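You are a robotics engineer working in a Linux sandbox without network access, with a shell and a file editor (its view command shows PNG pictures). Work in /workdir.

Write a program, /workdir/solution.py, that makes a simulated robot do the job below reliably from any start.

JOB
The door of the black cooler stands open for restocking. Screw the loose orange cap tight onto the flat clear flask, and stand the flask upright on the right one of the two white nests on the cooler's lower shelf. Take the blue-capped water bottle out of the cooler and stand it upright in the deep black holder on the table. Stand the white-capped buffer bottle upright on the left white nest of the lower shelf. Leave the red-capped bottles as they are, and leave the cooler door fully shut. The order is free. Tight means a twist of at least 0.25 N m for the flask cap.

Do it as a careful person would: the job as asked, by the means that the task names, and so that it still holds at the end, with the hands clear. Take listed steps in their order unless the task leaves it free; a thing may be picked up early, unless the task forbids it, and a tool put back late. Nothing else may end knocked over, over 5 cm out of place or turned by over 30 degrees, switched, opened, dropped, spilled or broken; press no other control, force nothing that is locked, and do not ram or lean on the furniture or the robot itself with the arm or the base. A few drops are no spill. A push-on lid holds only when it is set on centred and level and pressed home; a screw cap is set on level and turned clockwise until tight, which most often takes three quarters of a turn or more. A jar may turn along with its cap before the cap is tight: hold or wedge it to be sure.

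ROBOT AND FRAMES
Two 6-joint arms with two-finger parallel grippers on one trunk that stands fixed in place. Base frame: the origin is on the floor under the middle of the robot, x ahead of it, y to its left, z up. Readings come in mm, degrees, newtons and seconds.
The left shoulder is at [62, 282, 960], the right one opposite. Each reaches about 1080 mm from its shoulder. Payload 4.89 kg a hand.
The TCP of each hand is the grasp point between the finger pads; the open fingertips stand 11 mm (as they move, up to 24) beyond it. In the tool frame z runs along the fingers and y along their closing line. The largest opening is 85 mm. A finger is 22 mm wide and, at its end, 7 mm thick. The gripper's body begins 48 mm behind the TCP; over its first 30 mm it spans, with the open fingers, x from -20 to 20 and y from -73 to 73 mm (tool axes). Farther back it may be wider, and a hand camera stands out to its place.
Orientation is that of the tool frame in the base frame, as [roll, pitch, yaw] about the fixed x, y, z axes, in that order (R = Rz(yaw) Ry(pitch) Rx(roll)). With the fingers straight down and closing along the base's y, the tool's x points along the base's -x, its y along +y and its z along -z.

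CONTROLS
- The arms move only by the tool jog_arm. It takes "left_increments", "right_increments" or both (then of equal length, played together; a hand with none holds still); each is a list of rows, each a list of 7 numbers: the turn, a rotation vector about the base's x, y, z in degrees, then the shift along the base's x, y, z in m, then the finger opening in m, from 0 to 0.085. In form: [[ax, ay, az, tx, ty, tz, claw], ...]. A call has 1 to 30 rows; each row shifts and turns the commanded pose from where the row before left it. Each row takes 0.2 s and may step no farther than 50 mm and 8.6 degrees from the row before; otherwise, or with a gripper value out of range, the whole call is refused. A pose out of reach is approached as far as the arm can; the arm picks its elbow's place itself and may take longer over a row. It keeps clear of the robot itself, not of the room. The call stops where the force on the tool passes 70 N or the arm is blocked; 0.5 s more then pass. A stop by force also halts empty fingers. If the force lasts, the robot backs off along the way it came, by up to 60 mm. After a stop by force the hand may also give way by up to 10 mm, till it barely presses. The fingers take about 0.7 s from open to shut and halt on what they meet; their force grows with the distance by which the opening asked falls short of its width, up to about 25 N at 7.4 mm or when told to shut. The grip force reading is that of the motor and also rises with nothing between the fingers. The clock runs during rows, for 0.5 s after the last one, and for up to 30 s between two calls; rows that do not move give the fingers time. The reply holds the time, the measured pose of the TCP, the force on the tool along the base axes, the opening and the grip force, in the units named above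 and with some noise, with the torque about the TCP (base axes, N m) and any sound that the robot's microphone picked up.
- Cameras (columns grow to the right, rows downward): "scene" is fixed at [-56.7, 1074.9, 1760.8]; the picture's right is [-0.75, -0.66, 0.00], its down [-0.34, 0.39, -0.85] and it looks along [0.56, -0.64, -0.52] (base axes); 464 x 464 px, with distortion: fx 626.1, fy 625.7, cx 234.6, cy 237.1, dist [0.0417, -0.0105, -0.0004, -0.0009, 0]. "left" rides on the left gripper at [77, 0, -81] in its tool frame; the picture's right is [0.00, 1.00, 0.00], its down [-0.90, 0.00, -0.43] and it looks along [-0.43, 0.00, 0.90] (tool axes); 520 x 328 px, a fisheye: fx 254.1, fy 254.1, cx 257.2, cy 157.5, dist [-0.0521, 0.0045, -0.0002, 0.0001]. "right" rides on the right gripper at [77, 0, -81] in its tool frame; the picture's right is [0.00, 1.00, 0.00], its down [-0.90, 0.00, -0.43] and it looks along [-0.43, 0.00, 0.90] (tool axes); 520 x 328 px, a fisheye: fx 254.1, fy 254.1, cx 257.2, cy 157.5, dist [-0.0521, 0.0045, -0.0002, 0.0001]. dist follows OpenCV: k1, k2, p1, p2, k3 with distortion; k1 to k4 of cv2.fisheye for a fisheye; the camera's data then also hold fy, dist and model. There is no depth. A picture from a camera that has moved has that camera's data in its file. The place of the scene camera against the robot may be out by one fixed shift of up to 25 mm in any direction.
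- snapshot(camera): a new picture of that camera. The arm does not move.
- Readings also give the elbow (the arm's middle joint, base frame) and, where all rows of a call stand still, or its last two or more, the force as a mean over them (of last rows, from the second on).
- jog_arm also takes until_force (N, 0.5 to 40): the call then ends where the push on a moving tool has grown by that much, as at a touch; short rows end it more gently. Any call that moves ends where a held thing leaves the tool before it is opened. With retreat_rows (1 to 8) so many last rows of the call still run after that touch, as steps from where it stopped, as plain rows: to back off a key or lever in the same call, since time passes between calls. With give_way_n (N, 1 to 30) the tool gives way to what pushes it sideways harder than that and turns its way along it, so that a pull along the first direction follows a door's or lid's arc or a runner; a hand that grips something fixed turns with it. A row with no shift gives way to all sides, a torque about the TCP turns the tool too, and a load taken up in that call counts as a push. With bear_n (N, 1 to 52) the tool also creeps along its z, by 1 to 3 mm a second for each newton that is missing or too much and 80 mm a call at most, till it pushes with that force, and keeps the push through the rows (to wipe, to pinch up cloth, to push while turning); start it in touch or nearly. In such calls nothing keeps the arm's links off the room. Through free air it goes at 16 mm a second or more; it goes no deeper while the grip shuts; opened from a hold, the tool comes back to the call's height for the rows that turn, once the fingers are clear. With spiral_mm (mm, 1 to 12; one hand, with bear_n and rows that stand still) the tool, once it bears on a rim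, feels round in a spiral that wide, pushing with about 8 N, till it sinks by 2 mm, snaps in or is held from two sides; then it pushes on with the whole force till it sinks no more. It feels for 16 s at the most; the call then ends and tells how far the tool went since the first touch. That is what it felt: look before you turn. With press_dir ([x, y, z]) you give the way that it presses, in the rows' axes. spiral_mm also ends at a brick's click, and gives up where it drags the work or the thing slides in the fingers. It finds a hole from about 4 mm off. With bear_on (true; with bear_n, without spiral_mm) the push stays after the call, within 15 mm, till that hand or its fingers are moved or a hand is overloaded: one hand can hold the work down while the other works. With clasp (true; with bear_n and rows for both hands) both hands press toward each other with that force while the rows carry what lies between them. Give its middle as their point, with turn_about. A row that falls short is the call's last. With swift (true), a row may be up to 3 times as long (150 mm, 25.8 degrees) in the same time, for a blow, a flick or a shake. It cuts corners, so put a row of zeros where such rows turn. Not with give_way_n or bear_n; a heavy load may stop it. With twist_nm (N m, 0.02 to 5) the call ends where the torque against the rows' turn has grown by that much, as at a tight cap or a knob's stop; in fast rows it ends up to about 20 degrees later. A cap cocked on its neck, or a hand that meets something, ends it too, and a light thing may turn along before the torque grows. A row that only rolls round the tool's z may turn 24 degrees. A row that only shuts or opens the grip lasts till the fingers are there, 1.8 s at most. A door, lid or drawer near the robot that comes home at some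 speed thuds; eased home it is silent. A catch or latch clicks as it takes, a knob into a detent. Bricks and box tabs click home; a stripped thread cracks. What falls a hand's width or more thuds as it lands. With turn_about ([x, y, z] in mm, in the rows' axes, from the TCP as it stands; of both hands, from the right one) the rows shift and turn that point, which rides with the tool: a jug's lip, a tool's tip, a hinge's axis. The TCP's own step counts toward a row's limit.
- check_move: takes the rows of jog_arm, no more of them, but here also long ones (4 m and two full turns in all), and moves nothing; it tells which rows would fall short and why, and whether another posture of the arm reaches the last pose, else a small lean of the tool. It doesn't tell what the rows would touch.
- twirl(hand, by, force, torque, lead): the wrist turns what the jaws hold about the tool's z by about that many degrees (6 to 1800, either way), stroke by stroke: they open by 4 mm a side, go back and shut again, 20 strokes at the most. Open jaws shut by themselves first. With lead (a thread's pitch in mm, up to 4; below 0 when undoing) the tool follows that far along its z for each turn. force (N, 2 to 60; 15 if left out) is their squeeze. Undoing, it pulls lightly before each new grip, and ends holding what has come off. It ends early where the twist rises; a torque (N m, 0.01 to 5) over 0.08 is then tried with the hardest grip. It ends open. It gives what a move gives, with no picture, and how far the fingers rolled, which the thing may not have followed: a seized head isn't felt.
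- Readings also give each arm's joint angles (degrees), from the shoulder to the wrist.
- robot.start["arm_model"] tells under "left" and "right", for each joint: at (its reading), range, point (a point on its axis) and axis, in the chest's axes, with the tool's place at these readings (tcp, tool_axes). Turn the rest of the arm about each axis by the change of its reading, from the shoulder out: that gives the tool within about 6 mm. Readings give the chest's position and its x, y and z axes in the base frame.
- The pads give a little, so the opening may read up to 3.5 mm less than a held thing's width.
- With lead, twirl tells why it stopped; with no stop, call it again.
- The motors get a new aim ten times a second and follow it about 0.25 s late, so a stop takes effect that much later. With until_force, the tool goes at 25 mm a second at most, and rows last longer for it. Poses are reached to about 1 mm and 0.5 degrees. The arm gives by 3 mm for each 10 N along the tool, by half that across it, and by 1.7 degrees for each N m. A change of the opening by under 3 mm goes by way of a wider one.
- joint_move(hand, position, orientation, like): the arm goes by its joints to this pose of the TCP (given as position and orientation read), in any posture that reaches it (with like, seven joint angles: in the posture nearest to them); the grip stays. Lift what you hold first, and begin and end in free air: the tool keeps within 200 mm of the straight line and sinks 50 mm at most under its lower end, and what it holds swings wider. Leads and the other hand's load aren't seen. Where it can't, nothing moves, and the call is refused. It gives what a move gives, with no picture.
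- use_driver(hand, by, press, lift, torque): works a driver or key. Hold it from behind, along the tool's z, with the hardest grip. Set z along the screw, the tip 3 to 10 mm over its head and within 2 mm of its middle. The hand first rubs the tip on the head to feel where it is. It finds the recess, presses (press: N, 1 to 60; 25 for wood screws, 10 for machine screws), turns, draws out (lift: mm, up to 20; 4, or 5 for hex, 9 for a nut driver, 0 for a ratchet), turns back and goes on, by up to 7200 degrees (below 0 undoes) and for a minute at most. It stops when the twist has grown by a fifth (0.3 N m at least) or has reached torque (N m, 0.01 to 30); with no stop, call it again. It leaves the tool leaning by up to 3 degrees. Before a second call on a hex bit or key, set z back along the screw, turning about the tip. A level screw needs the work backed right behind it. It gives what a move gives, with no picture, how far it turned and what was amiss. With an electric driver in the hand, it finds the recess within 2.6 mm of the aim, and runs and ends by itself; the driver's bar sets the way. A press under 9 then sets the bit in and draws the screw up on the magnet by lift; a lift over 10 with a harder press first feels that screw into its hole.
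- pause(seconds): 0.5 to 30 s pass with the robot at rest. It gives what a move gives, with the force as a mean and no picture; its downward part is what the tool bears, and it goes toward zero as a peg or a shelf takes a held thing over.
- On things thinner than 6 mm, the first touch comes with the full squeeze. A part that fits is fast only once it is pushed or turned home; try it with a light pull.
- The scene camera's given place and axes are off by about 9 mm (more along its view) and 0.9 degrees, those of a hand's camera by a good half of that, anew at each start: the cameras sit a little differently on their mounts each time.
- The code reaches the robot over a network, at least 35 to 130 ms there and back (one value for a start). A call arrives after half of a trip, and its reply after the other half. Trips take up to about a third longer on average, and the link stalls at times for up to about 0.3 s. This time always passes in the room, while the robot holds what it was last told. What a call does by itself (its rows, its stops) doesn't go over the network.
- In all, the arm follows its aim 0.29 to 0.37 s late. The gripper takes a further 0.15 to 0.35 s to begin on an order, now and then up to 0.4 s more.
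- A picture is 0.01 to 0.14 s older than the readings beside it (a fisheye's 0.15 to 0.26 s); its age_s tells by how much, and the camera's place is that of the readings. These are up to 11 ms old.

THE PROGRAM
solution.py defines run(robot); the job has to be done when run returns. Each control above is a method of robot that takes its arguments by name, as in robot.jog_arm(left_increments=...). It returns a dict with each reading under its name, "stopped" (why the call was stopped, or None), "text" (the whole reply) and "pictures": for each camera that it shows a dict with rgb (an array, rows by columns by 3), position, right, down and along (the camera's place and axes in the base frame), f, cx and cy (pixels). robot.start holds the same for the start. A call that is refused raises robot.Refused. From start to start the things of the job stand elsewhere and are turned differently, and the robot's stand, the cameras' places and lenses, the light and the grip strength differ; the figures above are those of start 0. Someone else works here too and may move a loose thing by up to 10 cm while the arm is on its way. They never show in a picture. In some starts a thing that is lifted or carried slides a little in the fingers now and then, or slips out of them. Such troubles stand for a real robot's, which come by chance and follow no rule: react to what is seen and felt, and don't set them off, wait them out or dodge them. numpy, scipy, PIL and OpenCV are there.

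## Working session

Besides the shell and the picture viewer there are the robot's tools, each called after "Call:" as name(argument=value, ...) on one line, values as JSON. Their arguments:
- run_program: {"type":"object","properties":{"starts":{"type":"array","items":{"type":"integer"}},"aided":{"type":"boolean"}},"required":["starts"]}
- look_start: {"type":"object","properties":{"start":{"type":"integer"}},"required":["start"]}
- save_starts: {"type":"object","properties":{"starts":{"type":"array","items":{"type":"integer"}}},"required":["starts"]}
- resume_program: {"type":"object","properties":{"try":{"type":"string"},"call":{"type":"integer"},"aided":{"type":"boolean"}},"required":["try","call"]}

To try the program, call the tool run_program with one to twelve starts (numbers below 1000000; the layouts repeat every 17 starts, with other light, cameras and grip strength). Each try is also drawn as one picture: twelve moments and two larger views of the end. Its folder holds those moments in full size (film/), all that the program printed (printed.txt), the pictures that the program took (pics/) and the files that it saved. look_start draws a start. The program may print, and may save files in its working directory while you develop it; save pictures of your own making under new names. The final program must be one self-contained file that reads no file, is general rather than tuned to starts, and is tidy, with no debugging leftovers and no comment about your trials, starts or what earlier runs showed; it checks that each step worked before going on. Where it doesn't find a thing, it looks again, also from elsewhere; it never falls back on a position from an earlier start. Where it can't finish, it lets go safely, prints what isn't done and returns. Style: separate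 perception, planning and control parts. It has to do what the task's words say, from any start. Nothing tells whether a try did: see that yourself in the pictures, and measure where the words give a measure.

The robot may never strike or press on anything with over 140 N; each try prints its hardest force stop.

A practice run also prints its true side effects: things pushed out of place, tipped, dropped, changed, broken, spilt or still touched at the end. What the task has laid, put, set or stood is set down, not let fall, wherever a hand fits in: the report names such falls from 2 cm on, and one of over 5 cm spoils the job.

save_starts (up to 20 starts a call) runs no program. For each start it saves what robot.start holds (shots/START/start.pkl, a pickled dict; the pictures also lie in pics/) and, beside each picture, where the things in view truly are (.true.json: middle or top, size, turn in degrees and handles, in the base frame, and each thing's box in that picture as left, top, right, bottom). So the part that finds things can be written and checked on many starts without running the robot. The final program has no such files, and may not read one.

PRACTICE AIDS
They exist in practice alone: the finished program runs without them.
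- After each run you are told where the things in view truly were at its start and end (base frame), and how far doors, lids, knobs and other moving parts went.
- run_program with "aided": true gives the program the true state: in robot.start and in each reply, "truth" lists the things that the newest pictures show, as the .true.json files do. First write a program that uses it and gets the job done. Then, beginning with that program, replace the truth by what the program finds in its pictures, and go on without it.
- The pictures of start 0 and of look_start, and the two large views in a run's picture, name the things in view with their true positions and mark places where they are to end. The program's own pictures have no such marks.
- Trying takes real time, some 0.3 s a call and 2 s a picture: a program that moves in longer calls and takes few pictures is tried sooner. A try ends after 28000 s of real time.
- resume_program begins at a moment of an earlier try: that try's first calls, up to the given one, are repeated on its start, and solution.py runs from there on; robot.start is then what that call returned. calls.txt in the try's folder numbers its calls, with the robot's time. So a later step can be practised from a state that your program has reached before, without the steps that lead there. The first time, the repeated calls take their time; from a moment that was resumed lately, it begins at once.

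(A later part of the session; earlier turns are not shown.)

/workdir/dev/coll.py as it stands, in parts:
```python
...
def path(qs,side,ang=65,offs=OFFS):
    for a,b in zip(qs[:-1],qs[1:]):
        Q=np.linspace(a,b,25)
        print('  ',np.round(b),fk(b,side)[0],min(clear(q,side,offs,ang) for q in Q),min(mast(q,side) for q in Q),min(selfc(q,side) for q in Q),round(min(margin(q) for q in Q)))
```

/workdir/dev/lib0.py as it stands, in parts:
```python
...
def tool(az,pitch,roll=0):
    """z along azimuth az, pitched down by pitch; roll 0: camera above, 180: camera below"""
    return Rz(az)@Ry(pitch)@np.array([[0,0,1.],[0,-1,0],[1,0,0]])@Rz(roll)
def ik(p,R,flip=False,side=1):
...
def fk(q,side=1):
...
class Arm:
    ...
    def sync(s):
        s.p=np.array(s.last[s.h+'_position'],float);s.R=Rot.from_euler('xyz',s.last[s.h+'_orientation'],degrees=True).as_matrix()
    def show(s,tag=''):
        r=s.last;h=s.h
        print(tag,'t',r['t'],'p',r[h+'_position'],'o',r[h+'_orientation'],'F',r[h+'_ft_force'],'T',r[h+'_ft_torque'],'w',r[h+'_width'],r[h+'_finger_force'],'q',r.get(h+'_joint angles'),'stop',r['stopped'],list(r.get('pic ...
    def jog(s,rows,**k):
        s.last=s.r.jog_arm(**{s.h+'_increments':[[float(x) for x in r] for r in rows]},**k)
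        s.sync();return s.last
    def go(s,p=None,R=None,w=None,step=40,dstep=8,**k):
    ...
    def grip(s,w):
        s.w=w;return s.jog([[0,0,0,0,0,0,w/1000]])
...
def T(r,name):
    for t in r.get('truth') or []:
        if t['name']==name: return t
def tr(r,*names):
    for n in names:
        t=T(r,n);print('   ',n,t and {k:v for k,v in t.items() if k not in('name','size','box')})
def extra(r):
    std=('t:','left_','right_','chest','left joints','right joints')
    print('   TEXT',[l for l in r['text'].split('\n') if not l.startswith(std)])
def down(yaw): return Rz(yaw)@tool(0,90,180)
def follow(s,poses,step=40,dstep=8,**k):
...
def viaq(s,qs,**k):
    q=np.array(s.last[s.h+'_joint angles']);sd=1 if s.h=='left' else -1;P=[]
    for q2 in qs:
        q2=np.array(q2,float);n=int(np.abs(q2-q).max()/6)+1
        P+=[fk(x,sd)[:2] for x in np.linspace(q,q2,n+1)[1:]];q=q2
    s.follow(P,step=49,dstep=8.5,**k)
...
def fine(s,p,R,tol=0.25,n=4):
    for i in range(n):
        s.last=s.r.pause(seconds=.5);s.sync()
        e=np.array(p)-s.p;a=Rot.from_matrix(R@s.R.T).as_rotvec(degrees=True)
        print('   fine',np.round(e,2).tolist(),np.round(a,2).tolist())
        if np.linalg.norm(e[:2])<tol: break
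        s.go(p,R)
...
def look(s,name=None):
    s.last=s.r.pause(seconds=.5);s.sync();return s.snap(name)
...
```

```bash
cd /workdir; cat dev/coll.py; cat dev/cam0.py; cat dev/ex6.py; cat dev/ex5.py
```

```text
from lib0 import *
def spheres(q,side=1,flask=False):
    p,R,P=fk(q,side);S,E1,E2,W1,W2,C=P
    B=np.array([60,420*side,960.]);j=(S-B)/138;a=(C-W2)/100;z=R[:,2]
    caps=[('base',B-[0,0,150],B,62),('sh',B,S+j*20,62),('upper',S,E1,56),('elbow',E1+j*20,E2-j*5,60),('fore',E2,W1,44),('w1',W1-j*20,W2,42),('w2',W2-a*20,C,42),('w3',C-z*20,C+z*150,42),
      ('grip',p-z*60-R[:,1]*52,p-z*60+R[:,1]*52,24),('f1',p-z*40-R[:,1]*50,p+z*5-R[:,1]*46,13),('f2',p-z*40+R[:,1]*50,p+z*5+R[:,1]*46,13),('cam',p+R@[45,0,-115],p+R@[80,0,-90],24)]
    pts=[];rs=[];nm=[]
    for n,u,v,r in caps:
        k=int(np.linalg.norm(u-v)/20)+2
        pts.append(np.linspace(u,v,k));rs+=[r]*k;nm+=[n]*k
    return np.vstack(pts),np.array(rs,float),np.array(nm)
def boxd(P,lo,hi):
    d=np.maximum(np.array(lo)-P,P-np.array(hi))
    return np.linalg.norm(np.maximum(d,0),axis=1)+np.minimum(d.max(1),0)
def env(P,off,ang=65):
    Q=P-[off[0],off[1],0]
    u=np.array([-np.sin(np.radians(ang)),np.cos(np.radians(ang)),0]);n=np.array([-u[1],u[0],0])
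    H=Q-[666,-341,0];D=np.stack([H@u,H@n,H[:,2]],1)
    return {'door':boxd(D,(0,-32,820),(578,2,1720)),'handle':boxd(D,(520,0,890),(552,45,1030)),
      'table':boxd(Q,(588,-450,0),(1300,1500,800)),'cl':boxd(Q,(698,188,800),(1250,230,1720)),'cr':boxd(Q,(698,-340,800),(1250,-295,1720)),
      'cb':boxd(Q,(698,-340,800),(1250,230,890)),'s1':boxd(Q,(718,-300,995),(1250,190,1002)),'s2':boxd(Q,(718,-300,1306),(1250,190,1318)),'inc':boxd(Q,(590,770,800),(1300,1500,1800))}
OFFS=[(0,0),(-50,0),(-50,50),(0,50),(50,0),(50,50)]
def clear(q,side,offs=OFFS,ang=65,skip=()):
    P,r,nm=spheres(q,side);best=(1e9,)
    mv=~np.isin(nm,['base','sh']+list(skip))
    for o in offs:
        for k,d in env(P,o,ang).items():
            d=np.where(mv,d-r,1e9);i=d.argmin()
            if d[i]<best[0]: best=(round(d[i]),k,str(nm[i]),o)
    d=np.where(~np.isin(nm,['base','sh','upper']),boxd(P,(-160,-560,640),(162,560,800))-r,1e9);i=d.argmin()
    if d[i]<best[0]: best=(round(d[i]),'beam',str(nm[i]))
    return best
def selfc(q,side):
    P,r,nm=spheres(q,side)
    a=np.isin(nm,['base','sh','upper','fore']);b=np.isin(nm,['w3','grip','f1','f2','cam'])
    D=np.linalg.norm(P[a][:,None]-P[b],axis=2)-r[a][:,None]-r[b]
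    a=np.isin(nm,['base','sh','upper']);b=np.isin(nm,['w1','w2'])
    D2=np.linalg.norm(P[a][:,None]-P[b],axis=2)-r[a][:,None]-r[b]
    return round(min(D.min(),D2.min()))
def mutual(ql,qr):
    P,r,n=spheres(ql,1);Q,s,m=spheres(qr,-1)
    D=np.linalg.norm(P[:,None]-Q,axis=2)-r[:,None]-s
    i,j=np.unravel_index(D.argmin(),D.shape);return round(D.min()),str(n[i]),str(m[j])
LIM=np.array([[-170,170],[-95,112],[0,0],[2,164],[-66,273],[-170,170],[-175,175]])
def margin(q):
    i=[0,1,3,4,5,6];return min((q-LIM[:,0])[i].min(),(LIM[:,1]-q)[i].min(),abs(q[5])-10)
def mast(q,side):
    P,r,nm=spheres(q,side)
    d=np.minimum(np.hypot(np.hypot(P[:,0]+80,P[:,1]),np.maximum(P[:,2]-1500,0))-30,boxd(P,(-110,-70,1420),(40,70,1530)))-r
    i=d.argmin();return round(d[i]),'mast',str(nm[i])
def path(qs,side,ang=65,offs=OFFS):
    for a,b in zip(qs[:-1],qs[1:]):
        Q=np.linspace(a,b,25)
        print('  ',np.round(b),fk(b,side)[0],min(clear(q,side,offs,ang) for q in Q),min(mast(q,side) for q in Q),min(selfc(q,side) for q in Q),round(min(margin(q) for q in Q)))
import numpy as np, pickle, cv2
def project(p,P):
    P=np.asarray(P,float)
    Rm=np.array([p['right'],p['down'],p['along']],float)
    c=(P-np.array(p['position']))@Rm.T
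    d=np.array(p['dist'])
    if p['model']=='fisheye':
        r=np.hypot(c[...,0],c[...,1])+1e-12
        th=np.arctan2(r,c[...,2])
        t=th*(1+d[0]*th**2+d[1]*th**4+d[2]*th**6+d[3]*th**8)
        return np.stack([p['f']*t*c[...,0]/r+p['cx'],p['fy']*t*c[...,1]/r+p['cy']],-1)
    x=c[...,0]/c[...,2];y=c[...,1]/c[...,2];r2=x*x+y*y
    k=1+d[0]*r2+d[1]*r2**2+d[4]*r2**3
    return np.stack([p['f']*(x*k+2*d[2]*x*y+d[3]*(r2+2*x*x))+p['cx'],p['fy']*(y*k+d[2]*(r2+2*y*y)+2*d[3]*x*y)+p['cy']],-1)
def ortho(p,z,x0,x1,y0,y1,s=1.0,gamma=0.6,grid=100):
    xs=np.arange(x1,x0,-s);ys=np.arange(y1,y0,-s)
    X,Y=np.meshgrid(xs,ys,indexing='ij')
    uv=project(p,np.stack([X,Y,np.full_like(X,z)],-1)).astype(np.float32)
    im=cv2.remap(np.ascontiguousarray(p['rgb'][:,:,::-1]),uv[...,0],uv[...,1],cv2.INTER_CUBIC)
    im=(255*(im/255.)**gamma).astype(np.uint8)
    if grid:
      for x in range(int(np.ceil(x0/grid))*grid,int(x1),grid):
        for y in range(int(np.ceil(y0/grid))*grid,int(y1),grid):
            c=(int((y1-y)/s),int((x1-x)/s));cv2.drawMarker(im,c,(0,255,0),0,6,1)
            if y==int(np.ceil(y0/grid))*grid: cv2.putText(im,str(x),(im.shape[1]-40,c[1]),0,0.45,(0,255,255),1)
            if x==int(np.ceil(x0/grid))*grid: cv2.putText(im,str(y),(c[0]-12,im.shape[0]-5),0,0.45,(0,255,255),1)
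    return im
if __name__=='__main__':
    a=[]
    for i,c in [(0,'left'),(14,'scene')]:
        s=pickle.load(open(f'/workdir/shots/{i}/start.pkl','rb'))
        a.append(ortho(s['pictures'][c],800,450,1300,-500,1100,1.3))
    cv2.imwrite('/workdir/pics/a.png',np.vstack(a))
def rays(p,uv):
    uv=np.atleast_2d(np.array(uv,float));m=(uv-[p['cx'],p['cy']])/[p['f'],p['fy']];t=np.linalg.norm(m,axis=1);th=t.copy();d=p['dist']
    for _ in range(8): th=t/(1+d[0]*th**2+d[1]*th**4+d[2]*th**6+d[3]*th**8)
    c=np.column_stack([m/t[:,None]*np.sin(th)[:,None],np.cos(th)])
    return c@np.array([p['right'],p['down'],p['along']])
def rel(L,name,tag):
    t=T(L.last,name)
    print(tag,name,'t',L.last['t'],'w',L.last['left_width'],'Fz',L.last['left_ft_force'][2],'rel',t and np.round(np.array(t['centre'])-L.p),t and t['tilt'],L.last['stopped'])
def run(robot):
    L=Arm(robot,'left');Rr=Arm(robot,'right');S=robot.start
    N=np.array(T(S,'lower left cooler nest')['top']);off=N-[800,0,1015]
    L.go((400,400,1250),down(0))
    for q in ([-30,-35,0,115,40,25,0],[-30,-35,0,115,15,-25,0],ik((480,330,1200),tool(0,25),1)):
        L.joint(q)
    L.show()
    def carry(name,az,dest,az2,mid):
        b=np.array(T(S,name)['centre']);R=tool(az,10);g=b+[0,0,12]
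        L.follow(mid[0]+[(g-130*R[:,2],R)]);d=L.look(name[:3]);b2=np.array(T(d,name)['centre'])
        if np.abs(b2-b).max()>1: print('MOVED',name,b2-b);g=b2+[0,0,12];L.go(g-130*R[:,2])
        L.go(g-2*R[:,2],R,step=20);L.grip(0);rel(L,name,'grip')
        R2=tool(az2,10)
        for i,(p,Rm) in enumerate([(g+[0,0,mid[2]],R),(g+[0,0,mid[2]]-170*Rz(az)[:,0],R)]+mid[1]+[(dest+[0,0,100+mid[3]]-170*Rz(az2)[:,0],R2),(dest+[0,0,100+mid[3]],R2)]):
            L.go(p,Rm,step=30);rel(L,name,i)
            if L.last['left_width']<20:
                extra(L.last);d=L.look('lost');tr(d,name);return False
        d=L.look(name[:3]+'held')
        L.go(dest+[0,0,112]);L.go(dest+[0,0,85],step=3,until_force=4);rel(L,name,'down');L.grip(85);L.go(L.p-130*R2[:,2],step=25);d=L.look();tr(d,name)
        return True
    h=np.array(T(S,'deep plate holder seat')['top'])
    ok=carry('sterile water bottle',-10,h,0,([(off+[520,100,1150],tool(-10,10))],[(off+[560,330,1120],tool(0,10))],25,65))
    if ok: ok=carry('buffer bottle',5,N,-10,([(off+[500,400,1000],tool(0,10))],[(off+[530,500,1120],tool(0,10)),(off+[530,150,1140],tool(-10,10))],60,25))
    L.follow([(off+[520,100,1200],tool(-10,10)),((450,480,1200),tool(0,10))])
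    def push(ang):
        u=np.array([-np.sin(np.radians(ang)),np.cos(np.radians(ang)),0]);n=np.array([-u[1],u[0],0])
        R=tool(15+ang*.35,25,180);return np.array([666,-341,1270])+off+548*u+2*n-24*R[:,2],R
    q=ik(*push(75),0,-1)
    Rr.go((300,-450,1230),w=0);Rr.viaq([[-10,-48,0,108,60,90,-10],[q[0],-48,0,108,60,90,0],q]);Rr.show()
    for a in ([72,69,66,63,60],[55,50,45,40,35],[30,25,20,15,10,8],[7,6,5]):
        Rr.follow([push(x) for x in a],step=15);print(a[-1],Rr.p-push(a[-1])[0],Rr.last['right_ft_force'],T(Rr.last,'cooler door')['now']);extra(Rr.last)
    Rr.follow([push(x) for x in (3,1,-1,-2)],step=3,until_force=12);print(Rr.p-push(0)[0],Rr.last['right_ft_force'],T(Rr.last,'cooler door')['now']);extra(Rr.last)
    Rr.go(Rr.p-[100,0,0]);Rr.look('shut')
def run(robot):
    L=Arm(robot,'left');Rr=Arm(robot,'right')
    L.go((700,430,1080),down(0));L.go((780,480,1050),down(0));r=L.look()
    c=np.array(T(r,'flask cap')['centre']);F=T(r,'culture flask');f=np.array(F['centre'])
    L.go((c[0],c[1],1020),down(0),w=50);L.go((c[0],c[1],850));L.go((c[0],c[1],827),step=10)
    L.grip(0);L.go((c[0],c[1],1010))
    L.go((f[0],f[1],990),down(30));L.fine((f[0],f[1],988),down(30));d=L.look('above');tr(d,'flask cap')
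    L.go((f[0],f[1],960),step=2,until_force=3);L.show();tr(L.last,'flask cap','culture flask')
    for i in range(4):
        L.jog([[0,0,-12,0,0,0,0]]*4,bear_n=8,twist_nm=0.2);L.show(i);extra(L.last);tr(L.last,'flask cap','culture flask')
    L.go(L.p+[0,0,30]);d=L.look('lift');tr(d,'flask cap','culture flask')
    fy=T(d,'culture flask')['yaw'];ty=np.degrees(np.arctan2(-L.R[1,0],-L.R[0,0]))
    M=np.array([-90,130,1060.]);H=tool(70,0,180)
    Rr.go((300,-450,1230));Rr.viaq([[-10,-48,0,108,60,90,-10],[115,-48,0,108,60,90,0],[116,-25,0,120,170,115,0]]);Rr.show();Rr.look('r0')
    Rr.w=75;Rr.viaq([ik(M-90*H[:,2],H,0,-1)]);Rr.show()
    y=(70-fy+ty+100)%180-100
    print('yaw',ty,fy,y)
    top=L.p[2]-T(d,'culture flask')['foot_top_z'][0]
    z=M[2]-65+top
    L.follow([((f[0],f[1],1060),L.R),((600,400,1160),down(ty/2)),((350,300,z),down(y/2)),((120,170,z),down(y)),((M[0],M[1],z),down(y))]);L.show();d=L.look('meet');tr(d,'flask cap','culture flask');Rr.look('r1')
    Rr.go(M-4*H[:,2],H,step=20);Rr.show();Rr.grip(0);Rr.show();L.last=Rr.last;L.sync();L.show();Rr.look('r2')
    for i in range(40):
        L.jog([[0,0,-3,0,0,0,0]]*4,twist_nm=0.4);L.show(i);tr(L.last,'flask cap','culture flask');print('    R',L.last['right_ft_torque'],L.last['right_ft_force'],L.last['right_width'])
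        if L.last['stopped'] or L.last['left_ft_torque'][2]>0.4: break
    extra(L.last)
    r=robot.pause(seconds=1);print(r['left_ft_torque'],r['right_ft_torque'])
```

```bash
cd /workdir; cat dev/fit0.py; cat dev/rect.py dev/crop.py dev/mont.py; ls runs runs/008_start0 runs/008_start0/pics; cat shots/0/pics/000_left.true.json | head -80
```

```text
import pickle,cv2,numpy as np
from scipy.optimize import least_squares
from scipy.spatial.transform import Rotation as Rot
from cam0 import project
np.set_printoptions(precision=2,suppress=True,linewidth=200)
R='../runs/003_start0/'
V={k:pickle.load(open(R+k+'.pkl','rb')) for k in 'abcdefghijk'}
def corr(p,c):
    q=dict(p);M=np.array([p['right'],p['down'],p['along']]).T
    M2=M@Rot.from_rotvec(c[3:],degrees=True).as_matrix()
    q['position']=np.array(p['position'])+M@c[:3];q['right'],q['down'],q['along']=M2.T
    return q
def cyl(c,r,z0,z1,n=48):
    a=np.linspace(0,2*np.pi,n,endpoint=False)
    return np.array([[c[0]+r*np.cos(t),c[1]+r*np.sin(t),z] for z in (z0,z1) for t in a])
A=np.linspace(0,2*np.pi,16,endpoint=False);D=np.stack([np.cos(A),np.sin(A)],1)
def support(p,kind,near,rad):
    im=cv2.resize(p['rgb'].astype(np.float32),None,fx=4,fy=4,interpolation=cv2.INTER_CUBIC)
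    s=im[...,0]-im[...,2] if kind=='o' else im[...,2]-im[...,0]
    Y,X=np.mgrid[:s.shape[0],:s.shape[1]];X=(X+.5)/4-.5;Y=(Y+.5)/4-.5
    w=np.hypot(X-near[0],Y-near[1])<rad
    bg=np.median(s[w&(np.hypot(X-near[0],Y-near[1])>rad-2)]);hi=np.percentile(s[w],97)
    m=w&(s>bg+0.42*(hi-bg))
    return (np.stack([X[m],Y[m]],1)@D.T).max(0)
if __name__=='__main__':
    for k in 'abk':
        p=V[k];print(p['R'].T@(p['position']-p['tcp']),p['R'].T@p['along'],p['R'].T@p['right'])
    obs=[]
    for k in 'abcdfgh':
        p=V[k];uv=project(p,cyl((842,497),14,800,816));obs.append((k,0,support(p,'o',uv.mean(0),np.ptp(uv,axis=0).max()*.5+9)))
    for k in 'abcfh':
        p=V[k];uv=project(p,cyl((867,376),14,938,940));obs.append((k,1,support(p,'o',uv.mean(0),np.ptp(uv,axis=0).max()*.5+9)))
    for k in 'hjk':
        p=V[k];uv=project(p,cyl((800,0),20,1174,1194));obs.append((k,2,support(p,'b',uv.mean(0),np.ptp(uv,axis=0).max()*.5+12)))
    def res(x):
        o=[x[:3]/5*.3,x[3:6]/.5*.3]
        M=[cyl(x[6:8],x[8],800,x[9]),cyl((867,376),x[10],x[11],x[12]),cyl((800,0),x[13],x[14],x[15])]
        for k,i,s in obs: o.append((project(corr(V[k],x[:6]),M[i])@D.T).max(0)-s)
        return np.concatenate(o)
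    r=least_squares(res,[0,0,0,0,0,0,842,497,14,816,14,938,940,20,1174,1194],loss='soft_l1',f_scale=.5)
    print(r.x);print(r.fun[6:].reshape(-1,16).std(1)); np.save('c0.npy',r.x[:6])
import numpy as np,cv2
from cam0 import project
def plane(p,o,a,b,ar,br,s=1.0,gamma=0.6,grid=50):
    """picture of the plane o+u*a+v*b; u to the right, v upward"""
    us=np.arange(ar[0],ar[1],s*np.sign(ar[1]-ar[0]));vs=np.arange(br[1],br[0],-s)
    U,Vv=np.meshgrid(us,vs);P=np.array(o)+U[...,None]*np.array(a)+Vv[...,None]*np.array(b)
    uv=project(p,P).astype(np.float32)
    im=cv2.remap(np.ascontiguousarray(p['rgb'][:,:,::-1]),uv[...,0],uv[...,1],cv2.INTER_CUBIC)
    im=(255*(im/255.)**gamma).astype(np.uint8)
    gu=[g for g in range(-2000,2000,grid) if min(ar)<g<max(ar)];gv=[g for g in range(-2000,2200,grid) if br[0]<g<br[1]]
    for u in gu:
        for v in gv: cv2.drawMarker(im,(int(abs(u-ar[0])/s),int((br[1]-v)/s)),(0,255,0),0,5,1)
        cv2.putText(im,str(u),(int(abs(u-ar[0])/s)-12,im.shape[0]-4),0,0.35,(0,255,255),1)
    for v in gv: cv2.putText(im,str(v),(2,int((br[1]-v)/s)+4),0,0.35,(0,255,255),1)
    return im
import pickle,cv2,numpy as np
from mont import load
def crop(f,x0,y0,x1,y1,s,gamma=0.7,tick=10):
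    im=load(f) if isinstance(f,str) else f
    im=cv2.resize(im[y0:y1,x0:x1],None,fx=s,fy=s,interpolation=cv2.INTER_CUBIC)
    im=(255*(im/255.)**gamma).astype(np.uint8)
    for x in range((x0//tick+1)*tick,x1,tick):
        u=int((x-x0+.5)*s);cv2.line(im,(u,0),(u,6),(0,255,0));cv2.putText(im,str(x),(u-12,18),0,0.35,(0,255,0))
    for y in range((y0//tick+1)*tick,y1,tick):
        u=int((y-y0+.5)*s);cv2.line(im,(0,u),(6,u),(0,255,0));cv2.putText(im,str(y),(8,u+4),0,0.35,(0,255,0))
    return im
def row(ims,out='/workdir/pics/a.png'):
    H=max(i.shape[0] for i in ims)
    cv2.imwrite(out,np.hstack([cv2.copyMakeBorder(i,0,H-i.shape[0],0,4,0) for i in ims]))
import sys,pickle,cv2,numpy as np
def load(f):
    if f.endswith('.pkl'): return np.ascontiguousarray(pickle.load(open(f,'rb'))['rgb'][:,:,::-1])
    return cv2.imread(f)
def mont(files,cols=2,scale=1.5,gamma=0.75,out='/workdir/pics/a.png',labels=None):
    ims=[]
    for k,f in enumerate(files):
        im=load(f) if isinstance(f,str) else f
        im=cv2.resize(im,None,fx=scale,fy=scale,interpolation=cv2.INTER_CUBIC)
        im=(255*(im/255.)**gamma).astype(np.uint8)
        lab=labels[k] if labels else (f.split('/')[-1] if isinstance(f,str) else '')
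        cv2.putText(im,lab,(5,16),0,0.5,(0,255,255),1)
        ims.append(im)
    H=max(i.shape[0] for i in ims);W=max(i.shape[1] for i in ims)
    ims=[cv2.copyMakeBorder(i,0,H-i.shape[0],0,W-i.shape[1],0) for i in ims]
    while len(ims)%cols: ims.append(np.zeros_like(ims[0]))
    cv2.imwrite(out,np.vstack([np.hstack(ims[i:i+cols]) for i in range(0,len(ims),cols)]))
if __name__=='__main__':
    mont(sys.argv[4:],int(sys.argv[2]),float(sys.argv[3]),out='/workdir/pics/'+sys.argv[1]+'.png')
runs:
002_start1
003_start0
004_start0
005_start0
006_start0
007_start0
008_start0

runs/008_start0:
buf.pkl
bufheld.pkl
calls.txt
film
film.png
pics
printed.txt
solution.py
ste.pkl
steheld.pkl

runs/008_start0/pics:
000_left.json
000_left.png
000_right.json
000_right.png
000_scene.json
000_scene.png
009_left.json
009_left.png
020_left.json
020_left.png
027_left.json
027_left.png
031_left.json
031_left.png
044_left.json
044_left.png
051_left.json
051_left.png
{"time_s": 0.0, "things": [{"name": "culture flask", "centre": [867.0, 376.0, 878.0], "size": [82.0, 39.0, 156.0], "yaw": 23.0, "tilt": 0, "foot_top_z": [800.0, 956.0], "box": [273, 233, 297, 281]}, {"name": "lower right cooler nest", "top": [800.0, -135.0, 1015.0], "size": [88.0, 130.0], "yaw": -90.0}, {"name": "sterile water bottle", "centre": [800.0, 0.0, 1103.0], "size": [74.0, 74.0, 176.0], "yaw": -90.0, "tilt": 0, "foot_top_z": [1015.0, 1191.0], "box": [126, 267, 160, 315]}, {"name": "deep plate holder seat", "top": [690.0, 372.0, 806.0], "size": [88.0, 130.0], "yaw": -90.0}, {"name": "buffer bottle", "centre": [697.0, 603.0, 888.0], "size": [74.0, 74.0, 176.0], "yaw": 81.0, "tilt": 0, "foot_top_z": [800.0, 976.0], "box": [351, 183, 393, 225]}, {"name": "lower left cooler nest", "top": [800.0, 0.0, 1015.0], "size": [88.0, 130.0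], "yaw": -90.0}, {"name": "cooler door", "centre": [408.0, -206.0, 1289.0], "handles": [[165.0, -147.0, 960.0]], "moves": "turns", "axis": [0.0, 0.0, 1.0], "pivot": [666.0, -341.0, 0.0], "now": 65.0, "shut_open": [0.0, 120.0], "box": [4, -60, 133, 327]}]}
```

View /workdir/start0/pics/000_scene.png

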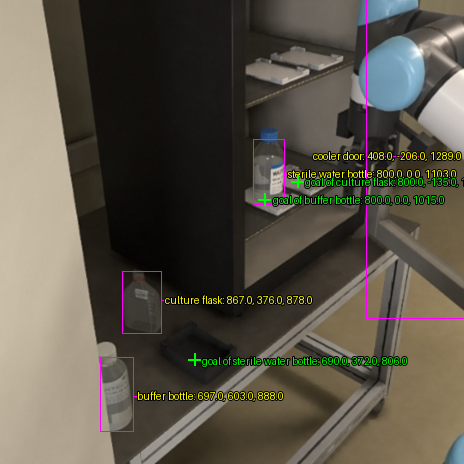

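```bash
cd /workdir/dev; cat > ex7.py <<'EOF'
def run(robot):
    L=Arm(robot,'left');Rr=Arm(robot,'right');S=robot.start
    N=np.array(T(S,'lower left cooler nest')['top']);off=N-[800,0,1015]
    L.go((700,430,1080),down(0));L.go((780,480,1050),down(0));r=L.look()
    c=np.array(T(r,'flask cap')['centre']);F=T(r,'culture flask');f=np.array(F['centre'])
    L.go((c[0],c[1],1020),down(0),w=50);L.go((c[0],c[1],850));L.go((c[0],c[1],827),step=10)
    L.grip(0);L.go((c[0],c[1],1010))
    L.go((f[0],f[1],990),down(30));L.fine((f[0],f[1],988),down(30));d=L.look('above');tr(d,'flask cap')
    L.go((f[0],f[1],960),step=2,until_force=3);L.show();tr(L.last,'flask cap','culture flask')
    for i in range(4):
        L.jog([[0,0,-12,0,0,0,0]]*4,bear_n=8,twist_nm=0.2);L.show(i);extra(L.last);tr(L.last,'flask cap','culture flask')
    # regrasp so that the flask's long axis is along tool x
    fy=T(L.last,'culture flask')['yaw'];y0=(fy+90)%180-90
    L.grip(45);L.go(L.p,down(y0),dstep=8);L.go((f[0],f[1],L.p[2]-4));L.grip(0);L.show('regrasp')
    L.go(L.p+[0,0,30]);d=L.look('lift');tr(d,'flask cap','culture flask')
    top=L.p[2]-T(d,'culture flask')['foot_top_z'][0]
    M=np.array([-340,180,1020.]);H=tool(80,0,180)
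    Rr.go((300,-450,1230));Rr.viaq([[-10,-48,0,108,60,90,-10],[138,-48,0,108,60,90,0],[138,0,0,110,170,120,0]]);Rr.show();Rr.look('r0')
    Rr.w=75;Rr.viaq([ik(M-90*H[:,2],H,0,-1)]);Rr.show()
    z=M[2]-65+top
    L.follow([((f[0],f[1],1150),L.R),((500,430,1150),down(0)),((270,290,1200),down(0))]);L.show()
    L.viaq([[-145,-44,0,114,70,90,0]] if 0 else [[np.array(L.last['left_joint angles'])[0],-44,0,114,70,90,0],[145,-44,0,114,70,90,0]]);L.show()
    L.viaq([ik((M[0],M[1]+60,z+15),down(-100))]);L.show();L.go((M[0],M[1],z),down(-100));L.show()
    d=L.look('meet');tr(d,'flask cap','culture flask');Rr.look('r1')
    Rr.go(M-4*H[:,2],H,step=20);Rr.show();Rr.grip(0);Rr.show();L.last=Rr.last;L.sync();L.show();Rr.look('r2')
    for i in range(14):
        L.jog([[0,0,-3,0,0,0,0]]*4,twist_nm=0.4);L.show(i);tr(L.last,'flask cap','culture flask');print('    R',L.last['right_ft_torque'],L.last['right_ft_force'],L.last['right_width'])
        if L.last['stopped'] or L.last['left_ft_torque'][2]>0.4: break
    extra(L.last)
    r=robot.pause(seconds=1);print(r['left_ft_torque'],r['right_ft_torque'])
EOF
python3 - <<'EOF'
import sys;sys.path.insert(0,'/workdir/dev')
from coll import *
M=np.array([-340,180,1020.])
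for p,y in [((270,290,1200),0),(M+[0,60,120],-100),(M+[0,0,105],-100),(M+[0,0,105],80),(M+[0,0,105],-200),((500,430,1150),0)]:
    print(p,y,ik(p,down(y)))
print(fk([145,-44,0,114,70,90,0])[0],fk([-145,-44,0,114,70,90,0])[0],fk([-10,-44,0,114,70,90,0])[0])
H=tool(80,0,180)
print(ik(M-90*H[:,2],H,0,-1),ik(M-4*H[:,2],H,0,-1))
for q in [[-10,-48,0,108,60,90,-10],[138,-48,0,108,60,90,0],[138,0,0,110,170,120,0]]: print(fk(q,-1)[0])
EOF
```

```text
(270, 290, 1200) 0 [ -1.1 -37.2   0.  105.7  68.5  90.   -1.1]
[-340.  240. 1140.] -100 [138.  -10.1   0.   99.6  89.5  90.   38. ]
[-340.  180. 1125.] -100 [132.3  -6.1   0.   98.3  92.3  90.   32.3]
[-340.  180. 1125.] 80 [ 132.3   -6.1    0.    98.3   92.3   90.  -147.7]
[-340.  180. 1125.] -200 [132.3  -6.1   0.   98.3  92.3  90.  -67.7]
(500, 430, 1150) 0 [-19.   -9.8   0.   97.9  88.1  90.  -19. ]
[-158.7  430.5 1157.8] [  -5.   629.1 1157.8] [ 253.8  318.1 1157.8]
[134.6  46.5   0.  101.5 238.  144.6   0. ] [127.4  49.3   0.   94.6 233.9 137.4   0. ]
[ 205.  -309.5 1198.4]
[-121.5 -436.8 1198.4]
[-394.5  -28.3 1232.7]
```

```bash
cd /workdir; cat dev/lib0.py dev/ex7.py > solution.py
```

```text
(no output)
```

Call:
run_program(starts=[0], aided=true)

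```text
start 0: the program ran to its end; ended at 100 s after 59 calls; force stops 0; side effects: flask tipped; flask was dropped, not set down; picture: runs/009_start0/film.png
truly, at the start (base frame, mm): culture flask middle [867.0, 376.0, 878.0], turned 23.0 degrees; lower right cooler nest top [800.0, -135.0, 1015.0], turned -90.0 degrees; sterile water bottle middle [800.0, 0.0, 1103.0], turned -90.0 degrees; deep plate holder seat top [690.0, 372.0, 806.0], turned -90.0 degrees; buffer bottle middle [697.0, 603.0, 888.0], turned 81.0 degrees; lower left cooler nest top [800.0, 0.0, 1015.0], turned -90.0 degrees; cooler door middle [408.0, -206.0, 1289.0], turned to 65.0 degrees (shut 0.0, open 120.0)
truly, at the end (base frame, mm): culture flask middle [951.0, 335.0, 840.0], turned -41.0 degrees; lower right cooler nest top [800.0, -135.0, 1015.0], turned -90.0 degrees; sterile water bottle middle [800.0, 0.0, 1103.0], turned -90.0 degrees; deep plate holder seat top [689.0, 372.0, 806.0], turned -90.0 degrees; buffer bottle middle [697.0, 603.0, 888.0], turned 81.0 degrees; lower left cooler nest top [800.0, 0.0, 1015.0], turned -90.0 degrees; cooler door middle [408.0, -206.0, 1289.0], turned to 65.0 degrees (shut 0.0, open 120.0)
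truly, parts that move: cooler door turns from 0 (shut) to 120 (open) degrees: 65 at the start, 65 to 65 on the way, 65 at the end
882.0]}
    R [-0.02, 0.0, 0.0] [0.0, 1.1, -0.5] 0.0
7 t 89.4 p [-340.0, 179.9, 1130.5] o [-179.7, 0.1, -16.1] F [0.4, 1.4, -0.5] T [-0.02, -0.02, 0.0] w 0.1 18.0 q [132.2, -6.0, 0.0, 97.4, 91.2, 89.8, -63.8] stop None []
    flask cap None
    culture flask {'centre': [951.0, 335.0, 840.0], 'yaw': -41.0, 'tilt': 91, 'foot_top_z': [798.0, 882.0]}
    R [0.01, 0.0, 0.01] [-0.2, 0.9, -1.3] 0.0
8 t 90.9 p [-340.1, 179.8, 1130.6] o [-179.7, 0.1, -28.2] F [0.3, -0.2, 0.1] T [-0.05, 0.01, 0.03] w 0.1 18.2 q [132.2, -6.0, 0.0, 97.4, 91.2, 89.8, -75.9] stop None []
    flask cap None
    culture flask {'centre': [951.0, 335.0, 840.0], 'yaw': -41.0, 'tilt': 91, 'foot_top_z': [798.0, 882.0]}
    R [0.0, 0.0, -0.03] [-0.8, -0.3, 0.7] 0.0
9 t 92.5 p [-340.1, 179.8, 1130.6] o [-179.7, 0.2, -39.8] F [0.2, -0.5, 0.0] T [0.02, 0.04, 0.04] w 0.1 18.3 q [132.3, -5.9, 0.0, 97.3, 91.1, 89.8, -87.6] stop None []
    flask cap None
    culture flask {'centre': [951.0, 335.0, 840.0], 'yaw': -41.0, 'tilt': 91, 'foot_top_z': [798.0, 882.0]}
    R [0.02, 0.0, 0.03] [0.2, 0.4, -0.8] 0.0
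10 t 94.1 p [-340.1, 179.8, 1130.7] o [-179.7, 0.2, -51.9] F [0.1, 0.5, 0.5] T [-0.01, 0.01, 0.02] w 0.1 17.7 q [132.3, -5.9, 0.0, 97.3, 91.1, 89.9, -99.6] stop None []
    flask cap None
    culture flask {'centre': [951.0, 335.0, 840.0], 'yaw': -41.0, 'tilt': 91, 'foot_top_z': [798.0, 882.0]}
    R [-0.03, 0.01, -0.03] [0.8, 0.5, 0.3] 0.0
11 t 95.6 p [-340.2, 179.8, 1130.7] o [-179.7, 0.2, -63.9] F [0.1, 0.2, 0.5] T [0.0, 0.0, 0.01] w 0.1 18.0 q [132.3, -5.9, 0.0, 97.2, 91.0, 89.9, -111.6] stop None []
    flask cap None
    culture flask {'centre': [951.0, 335.0, 840.0], 'yaw': -41.0, 'tilt': 91, 'foot_top_z': [798.0, 882.0]}
    R [0.02, 0.01, -0.01] [-0.3, 0.2, -0.2] 0.0
12 t 97.2 p [-340.3, 179.9, 1130.8] o [-179.7, 0.2, -76.0] F [0.4, 0.4, -0.8] T [-0.04, 0.0, 0.02] w 0.1 17.9 q [132.4, -5.8, 0.0, 97.2, 91.0, 90.0, -123.7] stop None []
    flask cap None
    culture flask {'centre': [951.0, 335.0, 840.0], 'yaw': -41.0, 'tilt': 91, 'foot_top_z': [798.0, 882.0]}
    R [0.0, -0.01, 0.03] [-0.3, 0.2, 0.2] 0.0
13 t 98.8 p [-340.3, 179.9, 1130.8] o [-179.7, 0.2, -87.8] F [-0.4, 0.0, 0.9] T [-0.01, -0.01, -0.02] w 0.1 18.0 q [132.4, -5.8, 0.0, 97.2, 91.0, 90.1, -135.4] stop None []
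    flask cap None
    culture flask {'centre': [951.0, 335.0, 840.0], 'yaw': -41.0, 'tilt': 91, 'foot_top_z': [798.0, 882.0]}
    R [0.0, 0.01, 0.0] [-0.4, 0.3, 0.4] 0.0
   TEXT []
[-0.01, 0.03, 0.03] [0.03, -0.03, 0.01]
```

```bash
cd /workdir; head -52 runs/009_start0/printed.txt | cut -c1-260
```

```text
   fine [0.1, 0.0, -3.2] [0.12, 0.19, -0.1]
    flask cap {'centre': [867.0, 376.0, 972.0], 'yaw': -60.0, 'tilt': 0, 'foot_top_z': [964.0, 981.0]}
 t 20.2 p [867.6, 376.5, 983.2] o [-179.8, 0.1, -149.9] F [0.0, 0.4, -0.1] T [0.02, -0.03, -0.03] w 28.6 24.6 q [-6.5, 46.0, 0.0, 48.4, 94.6, 89.8, 23.6] stop stopped in row 6 (left hand): the force on the tool changed by as much as was asked; the commanded po
    flask cap {'centre': [868.0, 377.0, 965.0], 'yaw': -60.0, 'tilt': 0, 'foot_top_z': [956.0, 973.0]}
    culture flask {'centre': [867.0, 376.0, 878.0], 'yaw': 23.0, 'tilt': 0, 'foot_top_z': [800.0, 956.0]}
0 t 21.8 p [867.6, 376.5, 982.9] o [-179.9, 0.1, 162.2] F [0.4, 0.0, 6.3] T [0.05, 0.08, 0.0] w 28.6 25.0 q [-6.5, 46.2, 0.0, 48.2, 94.4, 89.9, -24.3] stop None []
   TEXT []
    flask cap {'centre': [868.0, 376.0, 964.0], 'yaw': -108.0, 'tilt': 0, 'foot_top_z': [956.0, 973.0]}
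    culture flask {'centre': [867.0, 379.0, 878.0], 'yaw': -2.0, 'tilt': 0, 'foot_top_z': [800.0, 956.0]}
1 t 23.4 p [867.5, 376.8, 983.0] o [179.6, 0.0, 114.3] F [-0.9, 0.6, 6.7] T [0.05, -0.02, 0.04] w 28.6 24.4 q [-6.5, 46.0, 0.0, 48.6, 94.9, 90.1, -72.2] stop None []
   TEXT []
    flask cap {'centre': [868.0, 377.0, 964.0], 'yaw': -156.0, 'tilt': 0, 'foot_top_z': [956.0, 973.0]}
    culture flask {'centre': [870.0, 381.0, 878.0], 'yaw': -16.0, 'tilt': 0, 'foot_top_z': [800.0, 956.0]}
2 t 24.9 p [867.6, 377.1, 983.1] o [179.9, 0.0, 66.2] F [-1.8, 0.5, 7.6] T [0.03, 0.02, 0.02] w 28.6 24.9 q [-6.5, 46.2, 0.0, 48.1, 94.3, 89.9, -120.3] stop None []
   TEXT []
    flask cap {'centre': [868.0, 377.0, 964.0], 'yaw': 156.0, 'tilt': 0, 'foot_top_z': [956.0, 973.0]}
    culture flask {'centre': [874.0, 382.0, 878.0], 'yaw': -27.0, 'tilt': 0, 'foot_top_z': [800.0, 956.0]}
3 t 26.5 p [867.7, 377.3, 983.1] o [180.0, -0.2, 18.3] F [-0.3, 1.1, 6.7] T [0.08, -0.07, -0.01] w 28.6 24.8 q [-6.5, 46.1, 0.0, 48.3, 94.6, 90.1, -168.2] stop None []
   TEXT []
    flask cap {'centre': [868.0, 377.0, 964.0], 'yaw': 108.0, 'tilt': 0, 'foot_top_z': [956.0, 973.0]}
    culture flask {'centre': [879.0, 380.0, 878.0], 'yaw': -41.0, 'tilt': 0, 'foot_top_z': [800.0, 956.0]}
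regrasp t 34.8 p [865.7, 375.7, 974.8] o [179.9, 0.2, 139.1] F [-0.4, -0.8, -0.1] T [-0.01, 0.03, 0.01] w 11.2 25.2 q [-6.4, 45.9, 0.0, 49.9, 95.9, 90.0, -47.3] stop None []
    flask cap {'centre': [840.0, 305.0, 808.0], 'yaw': -62.0, 'tilt': 180, 'foot_top_z': [800.0, 817.0]}
    culture flask {'centre': [876.0, 376.0, 908.0], 'yaw': -41.0, 'tilt': 5, 'foot_top_z': [829.0, 987.0]}
 t 50.2 p [-396.0, -29.3, 1233.7] o [-150.3, 59.6, -42.3] F [0.6, 0.3, 0.1] T [-0.03, 0.01, 0.01] w 85.0 0.1 q [138.2, 0.0, 0.0, 109.6, 169.0, 120.2, 0.3] stop None []
 t 54.5 p [-354.8, 91.5, 1019.8] o [18.5, 89.7, 98.5] F [-0.5, 0.0, 0.1] T [0.03, -0.01, 0.02] w 75.2 0.1 q [134.5, 46.6, 0.0, 101.6, 238.6, 144.5, -0.3] stop None []
STOP stopped in row 9 (left hand): the held thing left the tool; the commanded pose is now the measured one
 t 56.9 p [773.4, 390.9, 1148.5] o [-179.9, 0.2, 149.4] F [0.3, 0.1, -0.5] T [-0.04, 0.06, -0.03] w 0.1 18.0 q [-8.4, 30.2, 0.0, 50.4, 80.8, 89.8, -39.0] stop stopped in row 9 (left hand): the held thing left the tool; the commanded pose is now the measured on
 t 66.5 p [-155.6, 428.3, 1159.3] o [179.7, 0.3, 34.5] F [0.6, -0.7, -0.3] T [0.0, -0.01, 0.03] w 0.1 18.5 q [144.2, -44.5, 0.0, 113.9, 69.7, 90.3, -1.2] stop None []
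 t 68.7 p [-340.0, 240.0, 1145.1] o [-179.9, -0.1, 80.2] F [-0.6, 0.7, -0.2] T [0.02, -0.01, 0.0] w 0.1 17.7 q [137.9, -10.1, 0.0, 98.8, 88.7, 89.8, 38.0] stop None []
 t 69.9 p [-339.3, 180.8, 1130.5] o [-179.7, -0.1, 80.1] F [-0.6, -0.1, 0.2] T [0.0, -0.02, 0.01] w 0.1 17.5 q [132.2, -6.3, 0.0, 97.8, 91.5, 89.7, 32.3] stop None []
    flask cap None
    culture flask {'centre': [951.0, 335.0, 840.0], 'yaw': -41.0, 'tilt': 91, 'foot_top_z': [798.0, 882.0]}
 t 73.9 p [-340.4, 176.8, 1020.2] o [16.1, 89.8, 96.0] F [0.9, 0.4, -1.0] T [0.03, 0.01, 0.01] w 75.2 0.1 q [127.4, 49.5, 0.0, 94.4, 234.2, 137.5, -0.2] stop None []
 t 75.7 p [-340.8, 176.4, 1020.1] o [14.2, 89.8, 94.1] F [-0.6, -0.4, -0.2] T [-0.01, -0.03, -0.03] w 0.0 20.1 q [127.5, 49.5, 0.0, 94.4, 234.2, 137.5, -0.2] stop None []
 t 75.7 p [-338.9, 180.8, 1130.5] o [-179.8, 0.0, 80.1] F [0.0, -0.5, -0.3] T [-0.02, 0.0, 0.01] w 0.1 18.1 q [132.2, -6.4, 0.0, 97.9, 91.6, 89.8, 32.3] stop None []
0 t 78.4 p [-339.6, 180.1, 1130.8] o [-179.8, 0.0, 68.0] F [0.1, -0.2, 1.7] T [-0.01, 0.02, -0.01] w 0.1 18.1 q [132.2, -6.2, 0.0, 97.7, 91.6, 89.8, 20.2] stop None []
    flask cap None
    culture flask {'centre': [951.0, 335.0, 840.0], 'yaw': -41.0, 'tilt': 91, 'foot_top_z': [798.0, 882.0]}
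    R [0.04, 0.02, 0.0] [-0.4, 0.4, 0.1] 0.0
1 t 80.0 p [-339.6, 180.1, 1130.8] o [-179.7, 0.0, 56.0] F [0.7, 0.5, -0.8] T [0.02, -0.01, 0.01] w 0.1 17.3 q [132.2, -6.2, 0.0, 97.7, 91.5, 89.8, 8.2] stop None []
    flask cap None
    culture flask {'centre': [951.0, 335.0, 840.0], 'yaw': -41.0, 'tilt': 91, 'foot_top_z': [798.0, 882.0]}
    R [-0.03, 0.01, 0.01] [-0.2, -0.2, 0.2] 0.0
2 t 81.5 p [-340.2, 179.5, 1130.2] o [-179.7, 0.0, 43.9] F [0.4, 0.1, -0.8] T [0.01, -0.02, 0.0] w 0.1 17.4 q [132.2, -6.1, 0.0, 97.6, 91.5, 89.7, -3.9] stop None []
    flask cap None
    culture flask {'centre': [951.0, 335.0, 840.0], 'yaw': -41.0, 'tilt': 91, 'foot_top_z': [798.0, 882.0]}
    R [0.01, -0.01, -0.03] [0.7, -0.4, 0.0] 0.0
3 t 83.1 p [-340.2, 179.6, 1130.2] o [-179.7, 0.1, 32.0] F [-0.2, 0.6, -0.9] T [0.05, -0.01, -0.02] w 0.1 17.8 q [132.2, -6.0, 0.0, 97.6, 91.5, 89.7, -15.8] stop None []
    flask cap None
    culture flask {'centre': [951.0, 335.0, 840.0], 'yaw': -41.0, 'tilt': 91, 'foot_top_z': [798.0, 882.0]}
    R [-0.02, 0.0, -0.02] [0.4, -0.2, 0.2] 0.0
```

View /workdir/runs/009_start0/film.png

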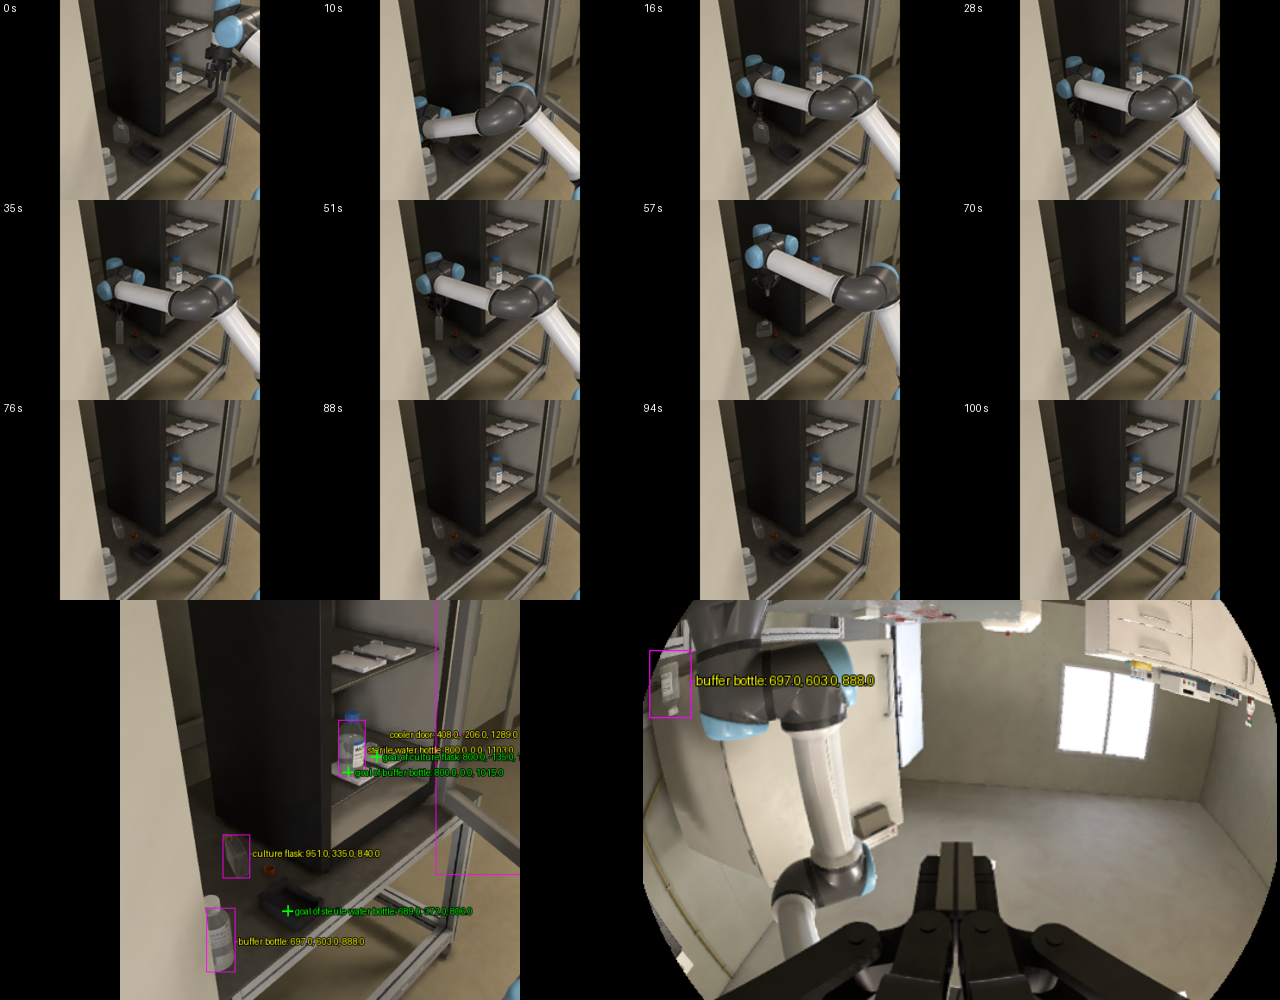

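```bash
cd /workdir/dev; python3 - <<'EOF'
s=open('ex7.py').read()
old=s[s.index("    L.go((f[0],f[1],990),down(30))"):s.index("    for i in range(4):")]
new='''    L.go((f[0],f[1],990),down(30));aim=np.array([f[0]+2,f[1],987.])
    for k in range(6):
        L.fine(aim,down(30));r0=robot.pause(seconds=1)
        L.go((L.p[0],L.p[1],960),step=2,until_force=5);L.show('peck');r=robot.pause(seconds=1)
        dF=np.array(r['left_ft_force'])-r0['left_ft_force'];dT=np.array(r['left_ft_torque'])-r0['left_ft_torque']
        c=np.array([-dT[1],dT[0]])/max(dF[2],1)*1000;print('  dF',dF,'dT',dT*1000,'contact',c,r['left_position']);tr(r,'flask cap','culture flask')
        if L.p[2]<976: break
        L.go(L.p+[0,0,4]);aim[:2]+=0.7*c/np.linalg.norm(c)
'''
open('ex7.py','w').write(s.replace(old,new))
EOF
cd ..; cat dev/lib0.py dev/ex7.py > solution.py
```

```text
(no output)
```

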